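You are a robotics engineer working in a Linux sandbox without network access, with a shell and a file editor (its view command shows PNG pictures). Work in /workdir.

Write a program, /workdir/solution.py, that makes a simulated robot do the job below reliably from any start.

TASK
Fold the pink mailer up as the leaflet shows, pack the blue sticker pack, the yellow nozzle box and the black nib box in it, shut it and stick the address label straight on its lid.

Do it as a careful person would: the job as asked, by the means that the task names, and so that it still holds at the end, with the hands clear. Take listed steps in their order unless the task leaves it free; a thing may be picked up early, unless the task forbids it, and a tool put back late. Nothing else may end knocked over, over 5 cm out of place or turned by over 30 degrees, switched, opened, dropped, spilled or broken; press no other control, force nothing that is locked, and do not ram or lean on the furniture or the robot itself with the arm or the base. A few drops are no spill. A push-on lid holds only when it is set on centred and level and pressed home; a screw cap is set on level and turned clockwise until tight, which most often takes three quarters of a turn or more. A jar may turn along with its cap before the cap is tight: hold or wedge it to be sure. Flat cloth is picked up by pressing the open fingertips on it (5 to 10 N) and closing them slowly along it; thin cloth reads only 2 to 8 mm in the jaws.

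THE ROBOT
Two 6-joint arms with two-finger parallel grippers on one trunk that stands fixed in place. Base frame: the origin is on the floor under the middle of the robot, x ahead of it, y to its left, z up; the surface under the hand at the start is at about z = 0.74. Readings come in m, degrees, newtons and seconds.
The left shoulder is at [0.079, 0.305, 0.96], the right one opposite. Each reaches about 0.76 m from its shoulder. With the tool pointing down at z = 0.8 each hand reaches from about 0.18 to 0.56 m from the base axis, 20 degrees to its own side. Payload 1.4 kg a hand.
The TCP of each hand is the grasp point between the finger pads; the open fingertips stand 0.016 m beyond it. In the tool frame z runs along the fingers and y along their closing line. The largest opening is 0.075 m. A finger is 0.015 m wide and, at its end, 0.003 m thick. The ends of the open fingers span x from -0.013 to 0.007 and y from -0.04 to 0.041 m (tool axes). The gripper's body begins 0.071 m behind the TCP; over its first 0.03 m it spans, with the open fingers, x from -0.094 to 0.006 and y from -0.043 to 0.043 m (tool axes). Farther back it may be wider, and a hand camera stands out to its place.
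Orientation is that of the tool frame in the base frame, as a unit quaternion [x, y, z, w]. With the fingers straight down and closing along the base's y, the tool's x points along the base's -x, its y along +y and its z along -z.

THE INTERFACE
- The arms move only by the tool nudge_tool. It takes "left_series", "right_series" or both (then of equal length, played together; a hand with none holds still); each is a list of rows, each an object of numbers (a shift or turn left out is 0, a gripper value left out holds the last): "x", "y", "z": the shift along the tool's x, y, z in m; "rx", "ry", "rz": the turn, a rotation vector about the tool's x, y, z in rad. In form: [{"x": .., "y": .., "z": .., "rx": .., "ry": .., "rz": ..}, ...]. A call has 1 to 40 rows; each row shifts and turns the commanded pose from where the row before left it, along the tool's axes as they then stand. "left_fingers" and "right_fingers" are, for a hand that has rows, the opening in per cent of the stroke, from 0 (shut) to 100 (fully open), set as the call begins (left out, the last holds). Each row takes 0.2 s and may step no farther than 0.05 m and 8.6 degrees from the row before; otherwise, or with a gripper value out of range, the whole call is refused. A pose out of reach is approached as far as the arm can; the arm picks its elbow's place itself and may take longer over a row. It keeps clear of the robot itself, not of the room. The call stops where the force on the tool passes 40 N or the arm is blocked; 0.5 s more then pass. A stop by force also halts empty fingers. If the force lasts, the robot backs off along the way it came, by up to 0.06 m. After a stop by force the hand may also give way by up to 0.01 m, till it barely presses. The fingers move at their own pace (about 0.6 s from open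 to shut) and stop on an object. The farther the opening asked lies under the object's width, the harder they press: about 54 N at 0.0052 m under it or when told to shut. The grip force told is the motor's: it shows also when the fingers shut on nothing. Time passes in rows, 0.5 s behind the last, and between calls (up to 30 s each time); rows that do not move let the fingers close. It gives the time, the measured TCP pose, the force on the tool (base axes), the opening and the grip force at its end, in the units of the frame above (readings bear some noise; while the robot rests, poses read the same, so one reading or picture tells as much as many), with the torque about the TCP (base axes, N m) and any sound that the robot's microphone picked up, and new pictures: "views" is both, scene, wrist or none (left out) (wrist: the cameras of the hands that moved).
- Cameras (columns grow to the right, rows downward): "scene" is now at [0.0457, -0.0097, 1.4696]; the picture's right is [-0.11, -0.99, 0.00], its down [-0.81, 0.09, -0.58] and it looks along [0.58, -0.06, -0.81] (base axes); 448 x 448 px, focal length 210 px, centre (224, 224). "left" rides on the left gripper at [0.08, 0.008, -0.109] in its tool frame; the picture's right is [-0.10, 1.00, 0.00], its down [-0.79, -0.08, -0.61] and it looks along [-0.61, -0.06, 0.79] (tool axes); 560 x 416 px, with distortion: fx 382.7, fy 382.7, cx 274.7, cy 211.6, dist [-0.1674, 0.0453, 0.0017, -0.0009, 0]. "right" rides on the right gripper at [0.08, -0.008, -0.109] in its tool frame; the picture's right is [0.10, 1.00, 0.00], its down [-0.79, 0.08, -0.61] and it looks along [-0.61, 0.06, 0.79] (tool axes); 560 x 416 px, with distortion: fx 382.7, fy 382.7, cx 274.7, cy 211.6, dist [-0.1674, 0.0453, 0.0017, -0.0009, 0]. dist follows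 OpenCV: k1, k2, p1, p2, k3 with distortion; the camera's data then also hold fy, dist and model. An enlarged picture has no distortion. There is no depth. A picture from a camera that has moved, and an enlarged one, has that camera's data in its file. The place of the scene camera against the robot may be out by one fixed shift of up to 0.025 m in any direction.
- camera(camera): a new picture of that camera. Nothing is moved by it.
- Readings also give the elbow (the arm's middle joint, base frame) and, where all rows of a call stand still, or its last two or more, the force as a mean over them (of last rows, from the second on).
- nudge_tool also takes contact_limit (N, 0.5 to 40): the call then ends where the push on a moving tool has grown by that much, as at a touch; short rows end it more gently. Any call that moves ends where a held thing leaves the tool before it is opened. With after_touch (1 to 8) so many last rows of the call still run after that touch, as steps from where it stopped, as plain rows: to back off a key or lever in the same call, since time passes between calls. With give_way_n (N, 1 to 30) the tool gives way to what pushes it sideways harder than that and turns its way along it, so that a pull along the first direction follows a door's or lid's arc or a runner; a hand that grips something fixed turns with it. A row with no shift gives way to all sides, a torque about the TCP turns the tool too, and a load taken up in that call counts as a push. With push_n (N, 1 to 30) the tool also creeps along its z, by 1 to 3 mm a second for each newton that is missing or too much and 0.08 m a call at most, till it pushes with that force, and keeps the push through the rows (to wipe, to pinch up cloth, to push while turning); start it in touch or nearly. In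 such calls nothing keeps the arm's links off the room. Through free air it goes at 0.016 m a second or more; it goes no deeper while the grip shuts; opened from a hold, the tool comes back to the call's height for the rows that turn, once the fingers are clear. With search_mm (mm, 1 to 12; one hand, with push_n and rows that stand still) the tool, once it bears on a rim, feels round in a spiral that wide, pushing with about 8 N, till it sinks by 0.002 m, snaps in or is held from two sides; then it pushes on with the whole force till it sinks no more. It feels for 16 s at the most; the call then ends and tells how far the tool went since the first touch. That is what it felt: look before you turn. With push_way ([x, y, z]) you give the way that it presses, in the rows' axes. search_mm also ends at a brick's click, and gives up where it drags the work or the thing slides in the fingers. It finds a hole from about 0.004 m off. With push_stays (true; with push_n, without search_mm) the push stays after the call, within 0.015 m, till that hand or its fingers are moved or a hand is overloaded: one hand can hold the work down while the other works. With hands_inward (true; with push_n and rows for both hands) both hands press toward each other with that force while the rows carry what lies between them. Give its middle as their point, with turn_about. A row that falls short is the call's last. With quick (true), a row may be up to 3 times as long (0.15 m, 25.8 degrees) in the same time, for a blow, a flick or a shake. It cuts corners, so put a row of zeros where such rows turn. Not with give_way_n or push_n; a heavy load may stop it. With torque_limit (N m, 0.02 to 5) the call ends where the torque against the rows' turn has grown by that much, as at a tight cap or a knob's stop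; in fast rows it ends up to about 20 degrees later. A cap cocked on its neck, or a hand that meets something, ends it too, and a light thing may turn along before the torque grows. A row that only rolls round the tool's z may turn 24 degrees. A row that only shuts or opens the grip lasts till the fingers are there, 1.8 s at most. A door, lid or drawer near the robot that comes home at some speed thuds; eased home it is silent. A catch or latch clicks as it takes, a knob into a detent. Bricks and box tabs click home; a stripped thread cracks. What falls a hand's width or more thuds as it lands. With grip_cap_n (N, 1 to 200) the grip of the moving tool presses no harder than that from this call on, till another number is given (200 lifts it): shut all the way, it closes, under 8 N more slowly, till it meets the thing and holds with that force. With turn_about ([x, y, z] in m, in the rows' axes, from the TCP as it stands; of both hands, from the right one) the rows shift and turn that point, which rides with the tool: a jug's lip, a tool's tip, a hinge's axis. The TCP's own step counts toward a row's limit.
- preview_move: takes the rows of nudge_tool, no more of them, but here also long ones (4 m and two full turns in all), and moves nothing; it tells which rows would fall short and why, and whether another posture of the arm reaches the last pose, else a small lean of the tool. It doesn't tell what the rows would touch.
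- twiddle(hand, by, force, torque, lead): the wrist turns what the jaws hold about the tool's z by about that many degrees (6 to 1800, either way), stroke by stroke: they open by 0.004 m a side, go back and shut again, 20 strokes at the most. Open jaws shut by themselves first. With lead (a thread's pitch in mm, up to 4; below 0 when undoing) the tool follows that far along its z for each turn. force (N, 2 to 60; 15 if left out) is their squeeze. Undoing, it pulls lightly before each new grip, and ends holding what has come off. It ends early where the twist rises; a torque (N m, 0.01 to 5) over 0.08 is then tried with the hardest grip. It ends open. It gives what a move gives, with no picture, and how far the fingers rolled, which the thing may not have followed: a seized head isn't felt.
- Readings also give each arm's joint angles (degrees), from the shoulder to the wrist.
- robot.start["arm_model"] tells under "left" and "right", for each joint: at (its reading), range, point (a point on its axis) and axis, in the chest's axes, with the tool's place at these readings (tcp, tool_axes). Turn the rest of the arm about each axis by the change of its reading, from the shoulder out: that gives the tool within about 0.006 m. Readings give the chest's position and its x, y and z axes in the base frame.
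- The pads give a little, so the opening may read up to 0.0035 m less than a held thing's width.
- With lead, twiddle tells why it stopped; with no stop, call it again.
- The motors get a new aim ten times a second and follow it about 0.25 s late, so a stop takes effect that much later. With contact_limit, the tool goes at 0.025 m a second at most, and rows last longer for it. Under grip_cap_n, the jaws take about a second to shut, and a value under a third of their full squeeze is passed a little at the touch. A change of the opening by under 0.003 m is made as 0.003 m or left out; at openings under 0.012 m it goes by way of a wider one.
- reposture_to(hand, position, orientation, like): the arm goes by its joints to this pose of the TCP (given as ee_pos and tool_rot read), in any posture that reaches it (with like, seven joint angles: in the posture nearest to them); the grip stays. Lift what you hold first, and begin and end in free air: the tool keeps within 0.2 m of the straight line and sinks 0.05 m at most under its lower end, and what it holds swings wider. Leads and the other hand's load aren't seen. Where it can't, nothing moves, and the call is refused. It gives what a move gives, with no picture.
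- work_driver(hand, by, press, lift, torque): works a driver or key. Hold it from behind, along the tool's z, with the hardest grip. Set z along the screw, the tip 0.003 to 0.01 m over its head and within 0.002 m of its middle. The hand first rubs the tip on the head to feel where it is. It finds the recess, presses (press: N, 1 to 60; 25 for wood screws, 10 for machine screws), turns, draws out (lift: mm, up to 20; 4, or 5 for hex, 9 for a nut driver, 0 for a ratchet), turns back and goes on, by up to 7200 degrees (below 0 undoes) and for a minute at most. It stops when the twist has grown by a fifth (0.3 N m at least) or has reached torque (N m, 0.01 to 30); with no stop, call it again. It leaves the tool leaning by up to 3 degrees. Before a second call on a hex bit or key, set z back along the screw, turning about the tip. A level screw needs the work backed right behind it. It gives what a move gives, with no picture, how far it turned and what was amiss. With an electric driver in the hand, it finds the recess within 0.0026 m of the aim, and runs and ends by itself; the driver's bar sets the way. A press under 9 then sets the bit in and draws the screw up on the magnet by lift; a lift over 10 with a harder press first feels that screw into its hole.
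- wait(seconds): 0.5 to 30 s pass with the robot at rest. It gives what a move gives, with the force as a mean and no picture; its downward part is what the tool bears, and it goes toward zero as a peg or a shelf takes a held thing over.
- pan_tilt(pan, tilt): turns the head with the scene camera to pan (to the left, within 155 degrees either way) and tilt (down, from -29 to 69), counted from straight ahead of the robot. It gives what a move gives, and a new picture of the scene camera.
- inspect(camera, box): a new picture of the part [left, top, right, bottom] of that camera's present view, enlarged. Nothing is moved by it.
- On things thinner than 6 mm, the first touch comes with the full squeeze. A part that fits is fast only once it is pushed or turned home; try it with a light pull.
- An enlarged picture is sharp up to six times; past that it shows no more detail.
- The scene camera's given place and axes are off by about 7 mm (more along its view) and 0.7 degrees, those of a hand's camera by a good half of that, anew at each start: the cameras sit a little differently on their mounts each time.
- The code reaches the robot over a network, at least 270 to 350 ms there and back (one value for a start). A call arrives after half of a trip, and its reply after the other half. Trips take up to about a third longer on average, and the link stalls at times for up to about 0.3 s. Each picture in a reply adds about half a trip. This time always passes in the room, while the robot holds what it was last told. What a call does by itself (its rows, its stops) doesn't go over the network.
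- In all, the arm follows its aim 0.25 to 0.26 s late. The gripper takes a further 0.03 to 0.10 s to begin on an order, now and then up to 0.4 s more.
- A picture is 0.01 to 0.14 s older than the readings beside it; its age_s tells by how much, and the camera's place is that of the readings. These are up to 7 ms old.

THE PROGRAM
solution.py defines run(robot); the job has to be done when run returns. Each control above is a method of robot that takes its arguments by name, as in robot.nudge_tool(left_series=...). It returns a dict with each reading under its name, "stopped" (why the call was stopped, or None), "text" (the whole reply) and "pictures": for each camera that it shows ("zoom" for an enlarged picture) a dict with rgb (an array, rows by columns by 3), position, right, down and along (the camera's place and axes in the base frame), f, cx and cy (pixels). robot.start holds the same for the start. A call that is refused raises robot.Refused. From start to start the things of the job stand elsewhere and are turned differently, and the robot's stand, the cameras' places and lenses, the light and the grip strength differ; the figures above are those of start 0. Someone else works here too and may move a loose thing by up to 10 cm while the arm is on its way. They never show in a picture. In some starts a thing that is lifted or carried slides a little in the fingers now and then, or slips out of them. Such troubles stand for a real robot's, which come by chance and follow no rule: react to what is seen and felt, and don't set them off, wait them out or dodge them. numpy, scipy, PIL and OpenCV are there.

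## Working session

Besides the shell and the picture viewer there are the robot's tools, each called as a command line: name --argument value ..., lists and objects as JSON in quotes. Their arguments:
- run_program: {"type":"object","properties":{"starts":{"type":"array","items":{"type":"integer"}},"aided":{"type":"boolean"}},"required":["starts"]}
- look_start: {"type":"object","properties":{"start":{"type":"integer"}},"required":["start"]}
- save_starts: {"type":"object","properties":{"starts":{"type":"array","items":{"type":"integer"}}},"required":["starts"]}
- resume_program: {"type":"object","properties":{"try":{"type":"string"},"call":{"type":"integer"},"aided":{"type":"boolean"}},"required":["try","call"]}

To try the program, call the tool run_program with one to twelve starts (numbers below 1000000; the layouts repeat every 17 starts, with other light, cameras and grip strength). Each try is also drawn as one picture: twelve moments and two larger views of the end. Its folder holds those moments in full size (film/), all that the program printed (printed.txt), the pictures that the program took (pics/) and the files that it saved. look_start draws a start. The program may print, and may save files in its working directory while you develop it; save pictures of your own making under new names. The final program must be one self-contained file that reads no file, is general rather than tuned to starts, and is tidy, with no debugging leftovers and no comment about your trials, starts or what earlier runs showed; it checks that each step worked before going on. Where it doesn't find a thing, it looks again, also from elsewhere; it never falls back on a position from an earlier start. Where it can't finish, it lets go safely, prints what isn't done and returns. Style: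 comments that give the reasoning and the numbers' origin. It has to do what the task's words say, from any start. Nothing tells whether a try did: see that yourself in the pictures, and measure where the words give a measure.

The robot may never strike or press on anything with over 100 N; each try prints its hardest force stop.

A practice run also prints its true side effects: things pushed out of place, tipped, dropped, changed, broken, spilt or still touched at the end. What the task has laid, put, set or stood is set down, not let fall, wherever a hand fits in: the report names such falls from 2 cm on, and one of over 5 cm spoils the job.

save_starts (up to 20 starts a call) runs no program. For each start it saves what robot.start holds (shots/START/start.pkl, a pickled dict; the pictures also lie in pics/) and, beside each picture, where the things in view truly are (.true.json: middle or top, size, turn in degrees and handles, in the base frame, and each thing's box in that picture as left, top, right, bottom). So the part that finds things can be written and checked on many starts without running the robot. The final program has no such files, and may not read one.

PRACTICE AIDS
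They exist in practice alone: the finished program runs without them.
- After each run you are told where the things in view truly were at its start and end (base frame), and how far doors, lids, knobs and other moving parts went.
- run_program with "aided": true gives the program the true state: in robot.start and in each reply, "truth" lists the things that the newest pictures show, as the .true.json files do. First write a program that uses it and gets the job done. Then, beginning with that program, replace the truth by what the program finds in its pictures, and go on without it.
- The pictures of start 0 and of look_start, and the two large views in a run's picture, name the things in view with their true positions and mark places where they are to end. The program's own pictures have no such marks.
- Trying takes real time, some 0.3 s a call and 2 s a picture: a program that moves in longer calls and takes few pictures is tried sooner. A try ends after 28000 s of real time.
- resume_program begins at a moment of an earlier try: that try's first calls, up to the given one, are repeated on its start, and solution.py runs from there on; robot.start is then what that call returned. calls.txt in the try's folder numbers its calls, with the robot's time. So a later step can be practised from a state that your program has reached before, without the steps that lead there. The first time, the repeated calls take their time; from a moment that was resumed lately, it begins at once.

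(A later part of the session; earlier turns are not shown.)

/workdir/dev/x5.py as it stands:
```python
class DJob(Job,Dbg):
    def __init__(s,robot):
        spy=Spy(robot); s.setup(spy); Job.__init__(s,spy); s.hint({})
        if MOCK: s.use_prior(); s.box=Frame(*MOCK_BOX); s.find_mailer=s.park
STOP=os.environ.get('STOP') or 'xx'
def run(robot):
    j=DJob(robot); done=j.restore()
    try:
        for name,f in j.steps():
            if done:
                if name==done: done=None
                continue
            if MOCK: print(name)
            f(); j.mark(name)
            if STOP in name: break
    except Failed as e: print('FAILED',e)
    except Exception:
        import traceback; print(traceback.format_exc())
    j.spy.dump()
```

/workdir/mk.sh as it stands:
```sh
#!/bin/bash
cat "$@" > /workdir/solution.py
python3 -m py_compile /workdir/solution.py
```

```bash
cd /workdir; cat runs/055_start9/log.txt | cut -c1-190; echo; cat runs/055_start7/log.txt | cut -c1-190
```

```text
cal [1.7 0.5 2.1 1.8 1.9 1.3 1.9 0.8 3.  3.4 1.7 0.6] 
  [ 0.4 -0.1 -0.1  4.8  3.3 -3.9] [ 1.4 -4.4 -3.4] [-5.9 -1.8 -0. ] 
  [ 0.2 -0.   0.1  3.4  0.2 -1. ] [ 0.6  4.1 -2.5] [ 2.1 -3.2 -2.9]
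gauge [-13.2   5.5   0. ] -0.2 scene [-24.   -8.8 -11.9] [ 0.5 -0.1  0.9]
    [14] blue [ 509. -454.] 79 s0.97 err [-1.5 -5.7] -0.2
    [16] yell [ 593. -471.] 79 s0.97 err [-1.8 -4.5] -0.2
    [18] blac [ 426. -438.] 79 s0.78 err [-1.3 -3.9] -0.2
    [20] addr [358. 334.] -15 s0.50 err [-2.1  1.4] -1.2
== find the mailer: call 20 t=25
station (array([ 200., -636.]), array([988., 604.])) [366. -64.   0.] 0
longer 0.9 -0.1
[28]look 
    seen [372. -63.] y3.7 moved [-1.  6.] share 0.89
longer 2.1 0.1
[36]look 
    seen [363. -66.] y-0.6 moved [ 2. -3.] share 0.90
== lay it out: call 36 t=73
[38]press r(-0,-100,0.6)F(1,-1,24)g75 
[39]shut r(-0,-100,0.7)F(0,-2,22)g63  |-0,-3 y-1 t0
[40]35 r(2,-67,2.2)F(2,-6,11)g59 fW=36 |-0,-2 y-1 t0
[42]rest fW=13 |-0,2 y-1 t0
[44]look 
    seen [365. -65.] y-0.6 moved [-0.  2.] share 0.89 front:13
[45]hop 
[47]hold l(-2,26,-1.9)F(-0,-2,16)g0 
[50]45 r(71,-111,40.4)F(1,-8,-1)g64 l(-0,22,-2.4)F(1,4,17)g0 fW=46
[51]78 r(70,-71,59.8)F(0,-3,-2)g63 l(-0,22,-2.4)F(1,3,18)g0 fW=84
[52]128 r(70,-29,46.2)F(-0,-7,2)g63 l(-0,22,-2.4)F(1,3,16)g0 fW=130
[53]flat r(70,-25,41.3)F(1,-6,6)g63 l(-0,22,-2.3)F(1,3,16)g0 Lfe=-4 Rfe=-4 fW=137
[54]rest r(70,-86,101.0)F(-0,1,-3)g63 Lfe=-1 Rfe=-1 fW=80
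[57]look 
    seen [365. -65.] y-0.5 moved [-0. -0.] share 0.78 front:81
== fold the front wall: call 57 t=139
[59]wallheld r(70,-61,53.1)F(0,-3,0)g3 fW=90 |1,3 y-1 t0
[60]swept l(-70,-49,45.6)F(1,4,-1)g52 r(70,-61,53.1)F(1,-2,0)g3 Lfe=166 |3,5 y-2 t0
[61]clamped l(-63,-59,47.6)F(3,5,0)g7 r(70,-62,53.0)F(1,-1,0)g3 Lfe=172 |2,3 y-1 t0
[64]ear l(-64,-64,100.9)F(1,1,-1)g52 Lfe=96 fW=80 |2,3 y-1 t0
[66]look 
    seen [368. -67.] y-0.8 moved [1. 3.] share 0.85 front earL:97
== fold the left front ear: call 66 t=165
[68]wallheld l(-65,-62,54.8)F(1,1,-1)g2 fW=89 |-0,2 y-0 t0
[69]swept r(68,-44,42.8)F(1,4,-0)g50 l(-66,-59,55.1)F(-1,1,0)g2 Rfe=161 |-2,7 y1 t0
[70]clamped r(65,-57,44.5)F(-0,1,1)g8 l(-66,-60,54.9)F(0,1,0)g2 Rfe=172 |-2,6 y-0 t0
[73]ear r(67,-56,100.7)F(-0,-0,-3)g52 Rfe=94 fW=80 |-1,5 y-0 t0
[75]look 
    seen [373. -65.] y-0.3 moved [-2.  5.] share 0.82 front earR:94
== fold the right front ear: call 75 t=190
[76]hop 
[78]hold r(41,44,1.2)F(-0,1,12)g0 
[80]touch l(-167,91,-1.0)F(2,4,8)g64 
[81]22 l(-150,94,17.0)F(-6,-0,-1)g65 r(41,44,1.1)F(-0,1,12)g0 Lbe=15
[82]top l(-131,94,46.7)F(-8,-6,3)g65 r(41,44,1.1)F(-0,0,12)g0 Lbe=51
[85]45 l(-144,91,32.8)F(0,0,-2)g64 r(41,44,1.1)F(-0,0,10)g0 Lbe=22
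[86]78 l(-111,92,49.9)F(-1,-1,1)g64 r(41,44,1.1)F(-0,0,11)g0 
[87]128 l(-75,93,38.0)F(-4,-6,1)g64 r(41,44,1.1)F(-0,0,11)g0 
[88]flat l(-66,88,4.3)F(-1,-1,3)g64 r(41,44,1.1)F(1,2,12)g0 
[89]rest l(-127,91,100.4)F(-2,-4,-3)g64 
[92]look 
    seen [374. -65.] y-0.7 moved [0. 1.] share 0.80 back earL:22
[93]hop 
[95]hold r(41,49,1.2)F(-1,3,12)g0 
Traceback (most recent call last):
  File "solution.py", line 1718, in run
    f(); j.mark(name)
    ~^^
  File "solution.py", line 1695, in <lambda>
    yield f"fold the {NAME[s]} back ear", lambda: self.flat_step(("back ear", s), 78, lambda: self.crease_back_ear(s), tries=4)
                                                  ~~~~~~~~~~~~~~^^^^^^^^^^^^^^^^^^^^^^^^^^^^^^^^^^^^^^^^^^^^^^^^^^^^^^^^^^^^^^^
  File "solution.py", line 1682, in flat_step
    self.bend(crease, least, attempt, *others, tries=tries)
    ~~~~~~~~~^^^^^^^^^^^^^^^^^^^^^^^^^^^^^^^^^^^^^^^^^^^^^^
  File "solution.py", line 1666, in bend
    self.achieve(f"the {name} panel is not folded", lambda: self.angles.get(crease, 0) >= least, action, crease, *others, tries=tries)
    ~~~~~~~~~~~~^^^^^^^^^^^^^^^^^^^^^^^^^^^^^^^^^^^^^^^^^^^^^^^^^^^^^^^^^^^^^^^^^^^^^^^^^^^^^^^^^^^^^^^^^^^^^^^^^^^^^^^^^^^^^^^^^^^^^^
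  File "solution.py", line 1093, in achieve
    action()
    ~~~~~~^^
  File "solution.py", line 1681, in attempt
    action()
    ~~~~~~^^
  File "solution.py", line 1695, in <lambda>
    yield f"fold the {NAME[s]} back ear", lambda: self.flat_step(("back ear", s), 78, lambda: self.crease_back_ear(s), tries=4)
                                                                                              ~~~~~~~~~~~~~~~~~~~~^^^
  File "solution.py", line 1202, in crease_back_ear
    self.fold_flat(side, (side * 100, 92), -out, 60, tool(-V, (out, 22), (-V, 10)), 5, 28 if angle < 10 else angle)
    ~~~~~~~~~~~~~~^^^^^^^^^^^^^^^^^^^^^^^^^^^^^^^^^^^^^^^^^^^^^^^^^^^^^^^^^^^^^^^^^^^^^^^^^^^^^^^^^^^^^^^^^^^^^^^^^
  File "solution.py", line 1147, in fold_flat
    self.rig.move(side, [at((length * sin(start) - deep) * Z - (length * cos(start) + 6) * inward)] * (start > 35)
                        ~~~~~~~~~~~~~~~~~~~~~~~~~~~~~~~~~~~~~~~~~~~~~~~~~~~~~~~~~~~~~~~~~~~~~~~~~~~~^~~~~~~~~~~~~~
TypeError: can't multiply sequence by non-int of type 'numpy.bool'


cal [1.1 1.2 1.8 2.7 1.5 1.  0.6 1.7 1.7 3.4 1.4 1.5] 
  [ 0.  -0.6  0.5 -2.3  1.5 -4.6] [-0.4 -5.   0.1] [4.7 3.1 0.7] 
  [ 0.1 -0.4  0.4 -2.3  1.8 -0. ] [-1.1  6.   2.8] [-0.7 -2.1 -0.7]
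gauge [9.8 0.5 0. ] -0.0 scene [  6.8 -14.1  -4.6] [ 0.6 -0.8 -0.1]
    [14] blue [ 574. -485.] 86 s0.98 err [-1.8 -1.7] -0.0
    [16] yell [ 490. -478.] 86 s0.95 err [-1.9 -1.2] -0.0
    [18] blac [ 658. -492.] 86 s0.56 err [ 0.2 -2.1] -0.0
    [20] addr [414. 274.] 8 s0.59 err [-0.9  0.6] -0.0
== find the mailer: call 20 t=26
station (array([ 272., -700.]), array([1068.,  552.])) [ 366. -106.    0.] 0
longer 0.5 0.6
[28]look 
    seen [ 364. -105.] y-0.8 moved [-1. -2.] share 0.73
== lay it out: call 28 t=57
[30]press r(1,-101,0.8)F(-1,-2,20)g75 
[31]shut r(0,-98,0.7)F(-1,-3,19)g67 
[32]35 r(0,-65,1.9)F(-3,1,20)g59 fW=37
[34]rest fW=12
[36]look 
    seen [ 364. -105.] y-0.7 moved [ 0. -0.] share 0.73 front:3
[38]press r(2,-102,0.9)F(-0,-3,19)g74 
[39]shut r(1,-100,1.0)F(1,-1,17)g70 
[40]35 r(1,-65,2.3)F(0,0,23)g66 fW=49
[42]rest fW=21
[44]look 
    seen [ 365. -105.] y-0.8 moved [0. 1.] share 0.73 front:20
[45]hop 
[47]hold l(-0,27,-0.0)F(-1,1,20)g0 
[50]45 r(70,-122,36.9)F(0,-6,-1)g64 l(-1,24,-1.3)F(-2,3,21)g0 fW=34
[51]78 r(70,-93,57.6)F(1,-10,8)g64 l(-1,24,-1.3)F(-1,1,20)g0 fW=66
[52]128 r(70,-33,41.6)F(-1,-8,2)g64 l(-1,24,-1.2)F(-2,3,20)g0 fW=132
[53]flat r(69,-29,37.0)F(2,-6,7)g64 l(-1,24,-1.3)F(-2,2,20)g0 Lfe=-9 Rfe=-9 fW=139
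[54]rest r(71,-86,93.4)F(-0,1,-4)g63 Lfe=-1 Rfe=-1 fW=82
[57]look 
    seen [ 365. -106.] y-0.7 moved [0. 0.] share 0.84 front:81
== fold the front wall: call 57 t=151
[59]wallheld r(68,-62,48.4)F(0,-0,-0)g3 fW=90 |1,5 y-0 t0
[60]swept l(-69,-49,40.5)F(1,3,0)g52 r(68,-62,48.4)F(0,-0,-0)g3 Lfe=166 |2,6 y-1 t0
[61]clamped l(-63,-59,42.9)F(0,1,0)g8 r(68,-63,48.4)F(1,-1,-1)g3 Lfe=172 |1,4 y-0 t0
[64]ear l(-65,-62,99.6)F(-1,-0,-2)g52 Lfe=96 fW=82 |1,4 y-0 t0
[66]look 
    seen [ 369. -106.] y-0.7 moved [0. 4.] share 0.83 front earL:95
== fold the left front ear: call 66 t=177
[68]wallheld l(-66,-63,50.7)F(-1,-2,0)g3 fW=90 |2,1 y-0 t0
[69]swept r(70,-46,38.7)F(1,4,-1)g52 l(-66,-61,50.5)F(0,2,2)g3 Rfe=162 |-1,7 y1 t0
[70]clamped r(65,-58,39.2)F(1,-5,0)g8 l(-66,-61,50.4)F(1,3,2)g3 Rfe=172 |0,6 y1 t0
[73]ear r(65,-57,96.3)F(0,0,-2)g52 Rfe=93 fW=82 |0,5 y1 t0
[75]look 
    seen [ 375. -106.] y-0.4 moved [-0.  6.] share 0.84 front earR:94
== fold the right front ear: call 75 t=202
[76]hop 
[78]hold r(37,44,1.7)F(2,1,21)g0 
[80]touch l(-166,91,0.8)F(2,5,12)g64 
[81]22 l(-152,90,19.5)F(-6,1,-1)g64 r(37,44,1.7)F(3,0,20)g0 Lbe=15
[82]top l(-132,90,50.1)F(-11,-9,4)g64 r(37,44,1.7)F(3,0,19)g0 Lbe=54
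[85]45 l(-146,91,30.5)F(-0,1,-3)g64 r(37,44,1.7)F(3,1,19)g0 Lbe=34
[86]78 l(-116,92,47.7)F(-6,-7,-0)g64 r(37,44,1.7)F(3,1,19)g0 Lbe=70
[87]128 l(-77,92,36.8)F(-5,-6,-1)g64 r(37,44,1.7)F(2,0,19)g0 Lbe=124
[88]flat l(-63,91,9.3)F(-2,-2,11)g63 r(37,44,1.8)F(3,-0,19)g0 Lbe=172
[89]rest l(-125,92,98.9)F(4,9,-1)g64 Lbe=95
[92]look 
    seen [ 376. -105.] y-0.4 moved [-1.  0.] share 0.86 back earL:97
== fold the left back ear: call 92 t=246
[93]hop 
[95]hold l(-40,43,3.1)F(1,3,15)g0 
[97]touch r(167,93,1.0)F(-0,5,11)g64 
[98]22 r(153,93,20.8)F(6,4,-1)g65 l(-40,43,2.8)F(-4,-1,15)g0 Rbe=17
[99]top r(134,92,48.7)F(5,-1,1)g65 l(-40,43,2.8)F(-2,-0,15)g0 Rbe=51
[102]45 r(147,94,25.8)F(0,0,-1)g64 l(-40,43,2.8)F(-2,0,15)g0 Rbe=32
[103]78 r(119,94,41.2)F(1,3,-1)g64 l(-40,43,2.8)F(-2,-0,15)g0 Rbe=65
[104]128 r(80,94,32.2)F(1,4,0)g64 l(-40,43,2.8)F(-1,-0,16)g0 Rbe=123
[105]flat r(65,93,7.3)F(3,-3,18)g64 l(-40,43,2.7)F(-2,1,15)g0 Rbe=172
[106]rest r(126,94,93.0)F(-1,5,-2)g64 Rbe=95
[109]look 
    seen [ 376. -105.] y-0.4 moved [0. 0.] share 0.85 back earR:92
== fold the right back ear: call 109 t=290
[110]hop 
[112]hold r(17,-6,2.2)F(4,-2,26)g0 
[114]touch l(-255,1,-0.8)F(-1,-3,8)g64 
[115]22 l(-244,-1,19.7)F(-7,-0,-1)g64 r(17,-6,2.2)F(4,-1,24)g0 Li=5 Lo=2 Lt=5
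[116]top l(-218,-0,56.2)F(-4,-1,3)g64 r(17,-6,2.2)F(3,-0,25)g0 Li=31 Lo=0 Lt=24
[120]before l(-252,-0,9.2)F(-1,1,0)g0 Li=11 Lt=7
[121]60 l(-166,-1,102.2)F(-4,-2,0)g0 r(17,-6,2.2)F(4,-2,25)g0 Li=32 Lo=33 Lt=26
[122]110 l(-60,-1,104.2)F(-2,-5,2)g0 r(17,-6,2.2)F(3,-1,25)g0 Li=36 Lo=85 Lt=31
[123]rest l(-200,-1,161.1)F(0,-2,-2)g0 Li=17 Lo=39 Lt=13
[126]look 
    seen [ 376. -106.] y-0.3 moved [0. 0.] share 0.75 outerL:39 innerL:19
== raise the left side: call 126 t=336
[127]hop 
[129]hold l(-17,-8,3.9)F(-1,2,17)g0 
[131]touch r(257,3,1.0)F(0,5,11)g64 
[132]22 r(244,1,20.5)F(8,-0,-2)g64 l(-18,-8,3.9)F(-1,-0,16)g0 Ri=5 Ro=2 Rt=5
[133]top r(217,2,58.1)F(4,0,1)g64 l(-18,-8,3.9)F(-2,1,15)g0 Ri=25 Ro=-0 Rt=30
[137]before r(255,4,5.2)F(1,-0,2)g0 Ri=8 Rt=10
[138]60 r(169,3,97.1)F(2,3,-1)g0 l(-18,-8,3.9)F(-1,-0,16)g0 Ri=22 Ro=33 Rt=31
[139]110 r(66,3,98.7)F(2,-4,1)g0 l(-18,-8,3.9)F(-1,-0,16)g0 Rfe=106 Ro=92
[140]rest r(203,4,155.5)F(1,3,-2)g0 Rfe=93 Ri=10 Ro=44 Rt=15
[143]look 
    seen [ 376. -106.] y-0.2 moved [0. 0.] share 0.74 outerR:43 innerR:23 !innerR:23/10 !topR:3/15
== raise the right side: call 143 t=383
[146]earheld r(102,105,37.2)F(0,1,1)g2 Rbe=89
[147]swung r(100,80,53.8)F(1,-1,12)g2 bW=32
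[149]earheld l(-99,74,55.1)F(-1,-1,1)g2 Lbe=91
[152]swung l(-98,51,54.8)F(5,3,2)g2  |1,-2 y-1 t0
[154]earheld r(101,56,52.3)F(0,-2,1)g2  |1,-2 y-1 t0
[157]swung r(101,36,43.2)F(1,-3,8)g2 bW=86 |1,2 y-1 t0
[158]held r(101,32,40.3)F(-0,1,11)g2  |1,2 y-1 t1
[159]ready l(-224,12,71.0)F(-1,-2,2)g44 r(102,32,40.3)F(-1,1,12)g2  |1,2 y-1 t1
[160]up l(-101,13,93.4)F(-3,-2,1)g44 r(102,32,40.2)F(-0,1,11)g2 Lo=87 |1,2 y-1 t1
[161]25 l(-91,9,89.4)F(-6,-4,3)g44 r(102,32,40.2)F(-0,1,11)g2 Li=22 Lo=90 Lt=23 |1,2 y0 t1
[162]50 l(-88,9,83.2)F(-5,-1,4)g44 r(102,32,40.3)F(-0,2,16)g2 Lbe=106 Li=28 Lt=34 |1,2 y0 t0
[163]75 l(-87,9,76.1)F(-1,0,10)g44 r(102,33,40.5)F(-0,-1,14)g2 Lt=56 |1,2 y0 t0
[164]100 l(-90,10,69.4)F(-3,-1,10)g44 r(102,33,40.4)F(0,1,13)g2 Lbe=95 Lfe=98 Lt=74 |1,2 y0 t0
[165]120 l(-90,13,67.4)F(-3,-5,15)g45 r(102,33,40.4)F(-1,0,13)g2 Lbe=109 Li=34 |1,2 y0 t0
  !! 166 stopped in row 5 (left hand): the held thing left the tool; the commanded pose is now the measured one
  !! 167 stopped in row 1 (left hand): the held thing left the tool; the commanded pose is now the measured one
[168]16 l(-102,29,48.6)F(-3,-0,4)g28 r(104,29,40.9)F(2,5,6)g2 Lbe=94 Lfe=94 Li=69 Lt=72 Rbe=87 |3,5 y-4 t0
[169]0 l(-102,23,29.3)F(-3,0,3)g26 r(104,28,40.9)F(3,4,7)g2 Lbe=91 Lfe=90 Li=92 |3,5 y-4 t0
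[170]squeezed l(-104,19,26.6)F(1,-0,4)g10 r(104,28,40.7)F(1,3,6)g2 Li=112 Lt=68 |3,3 y-3 t0
[171]slid l(-98,-46,81.7)F(1,-1,8)g9 r(104,28,40.6)F(1,4,6)g2  |3,3 y-3 t0
[172]slid l(-98,-48,80.4)F(-1,-0,19)g9 r(104,28,40.4)F(2,2,7)g2  |3,3 y-3 t0
[173]slid l(-99,-47,80.0)F(-2,-3,23)g9 r(104,28,40.4)F(1,4,7)g2  |3,3 y-3 t0
[174]slid l(-101,-49,77.6)F(-2,-2,27)g9 r(104,28,40.3)F(1,3,6)g2  |3,3 y-3 t0
[175]slid l(-102,-49,74.9)F(-1,-3,27)g9 r(104,28,40.3)F(1,3,7)g2  |3,3 y-3 t0
[176]12 l(-101,-49,76.2)F(2,-4,27)g12 r(104,28,40.3)F(2,3,7)g2 Li=109 Lt=70 |3,3 y-3 t0
[177]15 l(-100,-49,76.3)F(0,-4,26)g15 r(104,28,40.3)F(2,3,6)g2  |3,3 y-3 t0
[178]0 l(-100,-48,76.3)F(-2,-3,28)g10 r(104,28,40.3)F(1,3,7)g2  |3,3 y-3 t0
FAILED the tabs of a side wall do not lock
```

```bash
cd /workdir; ls; wc -l src/* dev/x5.py dev/dbg.py; cat b.sh; cat src/a_motion.py
```

```text
__pycache__
b.sh
dev
geo.py
last.sh
mk.sh
mont.py
pics
res.py
runs
shots
solution.py
src
start0
state
  274 src/a_motion.py
   55 src/b_mailer.py
  428 src/c_eyes.py
   38 src/d_hands.py
  153 src/e_seeing.py
  301 src/f_fold.py
   85 src/g_pack.py
  112 src/h_lid.py
   80 src/i_label.py
   49 src/j_job.py
   19 dev/x5.py
  129 dev/dbg.py
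 1723 total
#!/bin/bash
cd /workdir; ./mk.sh src/a_*.py src/b_*.py src/c_*.py dev/dbg.py src/[d-w]_*.py dev/$1.py
import numpy as np
import cv2
from scipy.ndimage import map_coordinates
from scipy.optimize import least_squares
from scipy.spatial.transform import Rotation

# All lengths are in mm, angles in degrees and forces in N. The world frame is the base frame
# lowered to the table top. The box frame has its origin under the middle of the mailer's floor,
# U to the right along the front wall, V toward the lid and Z up.
U, V, Z = np.eye(3)
ZERO = np.zeros(3)
TABLE = np.array([0.0, 0.0, 740.0])
LEFT, RIGHT = -1, 1                     # a side is the sign of its U coordinate
NAME = {LEFT: "left", RIGHT: "right"}
TIP = np.array([0.0, 0.0, 16.0])        # the fingertips in the tool frame
OPEN = 75.0


class Failed(Exception):
    """A step did not work and cannot be mended."""


def vec(*values):
    return np.array(values, float)


def sin(angle):
    return np.sin(np.radians(angle))


def cos(angle):
    return np.cos(np.radians(angle))


def wrap(angle, period=360.0):
    return (angle + period / 2) % period - period / 2


def cross(a, b):
    """The cross product along the last axis, several times quicker than numpy's for small arrays."""
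    return a[..., [1, 2, 0]] * b[..., [2, 0, 1]] - a[..., [2, 0, 1]] * b[..., [1, 2, 0]]


def spin(rotvec):
    """The matrix of a rotation vector in radians."""
    return cv2.Rodrigues(np.asarray(rotvec, float))[0]


def turn(axis, angle):
    return spin(np.radians(angle) * np.asarray(axis, float) / np.linalg.norm(axis))


def unspin(matrix):
    return Rotation.from_matrix(matrix).as_rotvec()


def tool(camera, *leans):
    """Fingers down with the hand camera toward `camera`; each (way, angle) tips the wrist that way."""
    rot = np.column_stack([camera, cross(-Z, camera), -Z])
    for way, angle in leans:
        rot = turn(cross(Z, way), angle) @ rot
    return rot


def finger(rot, way, gap):
    """The inner edge, in the tool frame, of the tip of the finger that lies toward `way`."""
    return TIP + np.sign(rot[:, 1] @ way) * gap / 2 * V


class Frame:
    """A place and a turn on the table. Yaw 0 is square to the robot, with V pointing ahead."""

    def __init__(self, x, y, yaw):
        self.origin, self.yaw = vec(x, y, 0), yaw
        self.rot = turn(Z, yaw - 90)

    def world(self, points):
        return np.asarray(points) @ self.rot.T + self.origin

    def local(self, points):
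        return (np.asarray(points) - self.origin) @ self.rot

    def pose(self, place, rot, force=ZERO, point=TIP):
        return Pose(self.world(place), self.rot @ rot, self.rot @ force, point)


class Pose:
    """The tool's `point` at `place`, turned by `rot` and pushing with `force`, in the world frame."""

    def __init__(self, place, rot, force=ZERO, point=TIP):
        self.place, self.rot, self.force, self.point = place, rot, force, point

    def at(self, point):
        return self.place + self.rot @ (point - self.point)

    def moved(self, shift=ZERO, force=ZERO):
        return Pose(self.place + shift, self.rot, force, self.point)

    def toward(self, other, share):
        start = self.at(other.point)
        return Pose(start + share * (other.place - start),
                    spin(share * unspin(other.rot @ self.rot.T)) @ self.rot,
                    self.force + share * (other.force - self.force), other.point)


class Arm:
    """One arm: its kinematics, how it truly stands against its readings, and its last command."""

    JOINTS = [0, 1, 3, 4, 5, 6]         # the third of the seven listed joints is fixed
    # N mm per radian, measured by pressing on the table. Commanding the deflection that a force
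    # causes lets a soft arm push with a known force and keep its fingertip in place.
    STIFFNESS = 1000 * vec(270, 430, 270, 18, 18, 11)

    def __init__(self, start, side):
        self.name = NAME[side]
        model = start["arm_model"][self.name]
        chest, axes = 1000 * np.array(start["chest position"]) - TABLE, np.array(start["chest axes"])
        self.home = np.radians(model["at"])[self.JOINTS]
        self.low, self.high = np.radians(model["range"])[self.JOINTS].T
        self.points = 1000 * np.array(model["point"])[self.JOINTS] @ axes + chest
        self.axes = np.array(model["axis"])[self.JOINTS] @ axes
        self.axes /= np.linalg.norm(self.axes, axis=1, keepdims=True)
        self.tcp = 1000 * np.array(model["tcp"]) @ axes + chest
        self.rot = spin(unspin((np.array(model["tool_axes"]) @ axes).T))
        self.offsets = np.zeros(6)      # true joint angles less the read ones
        self.shift = np.zeros(3)        # true place of the shoulder less the modelled one
        self.mount = np.zeros(6)        # the hand camera's error on its mount: shift, rotation vector
        self.longer = 0.0               # how much lower the fingertips touch than the camera showed
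        self.read(start)
        self.rebase()

    def read(self, reply):
        self.joints = np.radians(reply[self.name + "_joint angles"])[self.JOINTS]
        self.reading = (1000 * np.array(reply[self.name + "_ee_pos"]) - TABLE,
                        Rotation.from_quat(reply[self.name + "_tool_rot"]).as_matrix())
        self.gap = 1000 * reply[self.name + "_finger_gap"]
        self.force = np.array(reply[self.name + "_force"])

    def rebase(self):
        """After a stop the robot's command is the pose that it has reached."""
        self.command, self.aim, self.seed = self.reading, self.here(), self.joints + self.offsets

    def chain(self, joints):
        """The TCP, the tool's rotation, and a point and the axis of each joint."""
        rot, shift, points, axes = np.eye(3), ZERO, np.empty((6, 3)), np.empty((6, 3))
        for i in range(6):
            points[i], axes[i] = rot @ self.points[i] + shift, rot @ self.axes[i]
            step = spin(axes[i] * (joints[i] - self.home[i]))
            rot, shift = step @ rot, step @ (shift - points[i]) + points[i]
        return rot @ self.tcp + shift, rot @ self.rot, points, axes

    def true_pose(self, joints, reading):
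        """The read pose, corrected by what the joint offsets do to the model."""
        place, rot = self.chain(joints)[:2]
        true_place, true_rot = self.chain(joints + self.offsets)[:2]
        return reading[0] + true_place - place + self.shift, true_rot @ rot.T @ reading[1]

    def here(self, point=TIP):
        place, rot = self.true_pose(self.joints, self.reading)
        return Pose(place + rot @ point, rot, ZERO, point)

    def lengthen(self, error):
        self.longer, self.shift = self.longer + error, self.shift - error * Z
        self.aim = self.aim.moved(-error * Z, self.aim.force)

    def solve(self, pose, seed=None, margin=1.0):
        """True joint angles for a pose, `margin` degrees inside their limits, and the miss in mm."""
        joints = self.seed if seed is None else seed
        target, room = pose.at(ZERO) - self.shift, np.radians(margin)
        for _ in range(40):
            place, rot, points, axes = self.chain(joints)
            error = np.r_[target - place, 200 * unspin(pose.rot @ rot.T)]
            if np.linalg.norm(error) < 0.02:
                break
            jacobian = np.r_[cross(axes, place - points).T, 200 * axes.T]
            step = jacobian.T @ np.linalg.solve(jacobian @ jacobian.T + 50 * np.eye(6), error)
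            joints = np.clip(joints + step / max(1, np.abs(step).max() / 0.4),
                             self.low + self.offsets + room, self.high + self.offsets - room)
        return joints, np.linalg.norm(error)

    def order(self, pose):
        """The pose to command, in the robot's own terms, so that the tool truly gets to `pose`."""
        self.seed, self.miss = self.solve(pose)
        if self.miss > 1:               # at a joint's limit the search can stray; start it afresh
            self.seed, self.miss = min((self.seed, self.miss), self.solve(pose, self.home), key=lambda found: found[1])
        points, axes = self.chain(self.seed)[2:]
        bend = cross(axes, pose.place - self.shift - points) @ pose.force / self.STIFFNESS
        return self.chain(np.clip(self.seed - self.offsets + bend, self.low + 0.01, self.high - 0.01))[:2]


class Rig:
    """Both arms and the cameras, moved through lists of poses."""

    def __init__(self, robot):
        self.robot = robot
        self.arm = {side: Arm(robot.start, side) for side in NAME}
        self.reply = robot.start
        self.heard = ""
        self.slack = {}                 # holds that a stop has undone, to be taken up with the next move

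    def take(self, reply):
        self.reply = reply
        self.heard += reply["text"]
        for arm in self.arm.values():
            arm.read(reply)
        return reply

    def rows(self, ways, step):
        """Commands for each hand along its way; the hands reach their n-th poses together."""
        commands = {side: [self.arm[side].command] for side in ways}
        for i in range(max(map(len, ways.values()))):
            legs = {side: (self.arm[side].aim, way[min(i, len(way) - 1)]) for side, way in ways.items()}
            count = 1
            for a, b in legs.values():
                length = max(np.linalg.norm(b.at(p) - a.at(p)) for p in (ZERO, b.point))
                angle = np.degrees(np.linalg.norm(unspin(b.rot @ a.rot.T)))
                # Forces are ramped by 5 N a row, so that the arm does not ring.
                count = max(count, length / step, angle / 7.5, np.linalg.norm(b.force - a.force) / 5)
            count = int(np.ceil(count - 1e-6))
            for k in range(1, count + 1):
                for side, (a, b) in legs.items():
                    commands[side].append(self.arm[side].order(a.toward(b, k / count)))
                    self.arm[side].aim = b
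        rows = {side: [] for side in ways}
        for k in range(len(commands[side]) - 1):
            legs = {side: (*c[k], c[k + 1][0] - c[k][0], unspin(c[k][1].T @ c[k + 1][1]))
                    for side, c in commands.items()}
            # A row may step 50 mm and 8.6 degrees (0.15 rad) at most.
            parts = int(max(max(np.linalg.norm(d) / 49, np.linalg.norm(w) / 0.147)
                            for _, _, d, w in legs.values())) + 1
            for side, (_, rot, shift, twist) in legs.items():
                for j in range(parts):
                    local = (rot @ spin(twist * j / parts)).T @ shift / 1000
                    rows[side].append(np.r_[local, twist] / parts)
        return rows

    def go(self, ways, step=45.0, gaps=None, hold=0, views=None, **options):
        """Move along `ways` (side: a pose or a list of them) at `step` mm a row, then rest `hold` rows.

        `gaps` (side: opening) are set as the move begins. Returns whether the move ran to its end.
        """
        moving = list(ways)
        ways = {side: way if isinstance(way, list) else [way] for side, way in {**self.slack, **ways}.items()}
        self.slack = {}
        rows = {side: r + [np.zeros(6)] * hold for side, r in self.rows(ways, step).items()}
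        total = len(next(iter(rows.values())))
        for first in range(0, total, 40):
            call = dict(options, views=views) if views and first + 40 >= total else dict(options)
            for side, series in rows.items():
                arm, series = self.arm[side], series[first:first + 40]
                call[arm.name + "_series"] = [dict(zip(("x", "y", "z", "rx", "ry", "rz"), map(float, row)))
                                              for row in series]
                if gaps and side in gaps:
                    call[arm.name + "_fingers"] = float(np.clip(100 * gaps[side] / OPEN, 0, 100))
                for row in series:
                    place, rot = arm.command
                    arm.command = place + rot @ (1000 * row[:3]), rot @ spin(row[3:])
            reply = self.take(self.robot.nudge_tool(**call))
            short = [side for side in NAME if reply["stopped"] or NAME[side] + " hand out of reach" in reply["text"]]
            for side in short:
                if side not in moving and self.arm[side].aim.force.any():
                    self.slack[side] = self.arm[side].aim
                self.arm[side].rebase()
            if short:
                return False
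        return True

    def move(self, side, way, step=45.0, gap=None, **options):
        return self.go({side: way}, step, None if gap is None else {side: gap}, **options)

    def grip(self, side, gap, hold=3, **options):
        """Set the opening without moving. Returns the opening reached."""
        self.move(side, self.arm[side].aim, gap=gap, hold=hold, **options)
        return self.arm[side].gap
```

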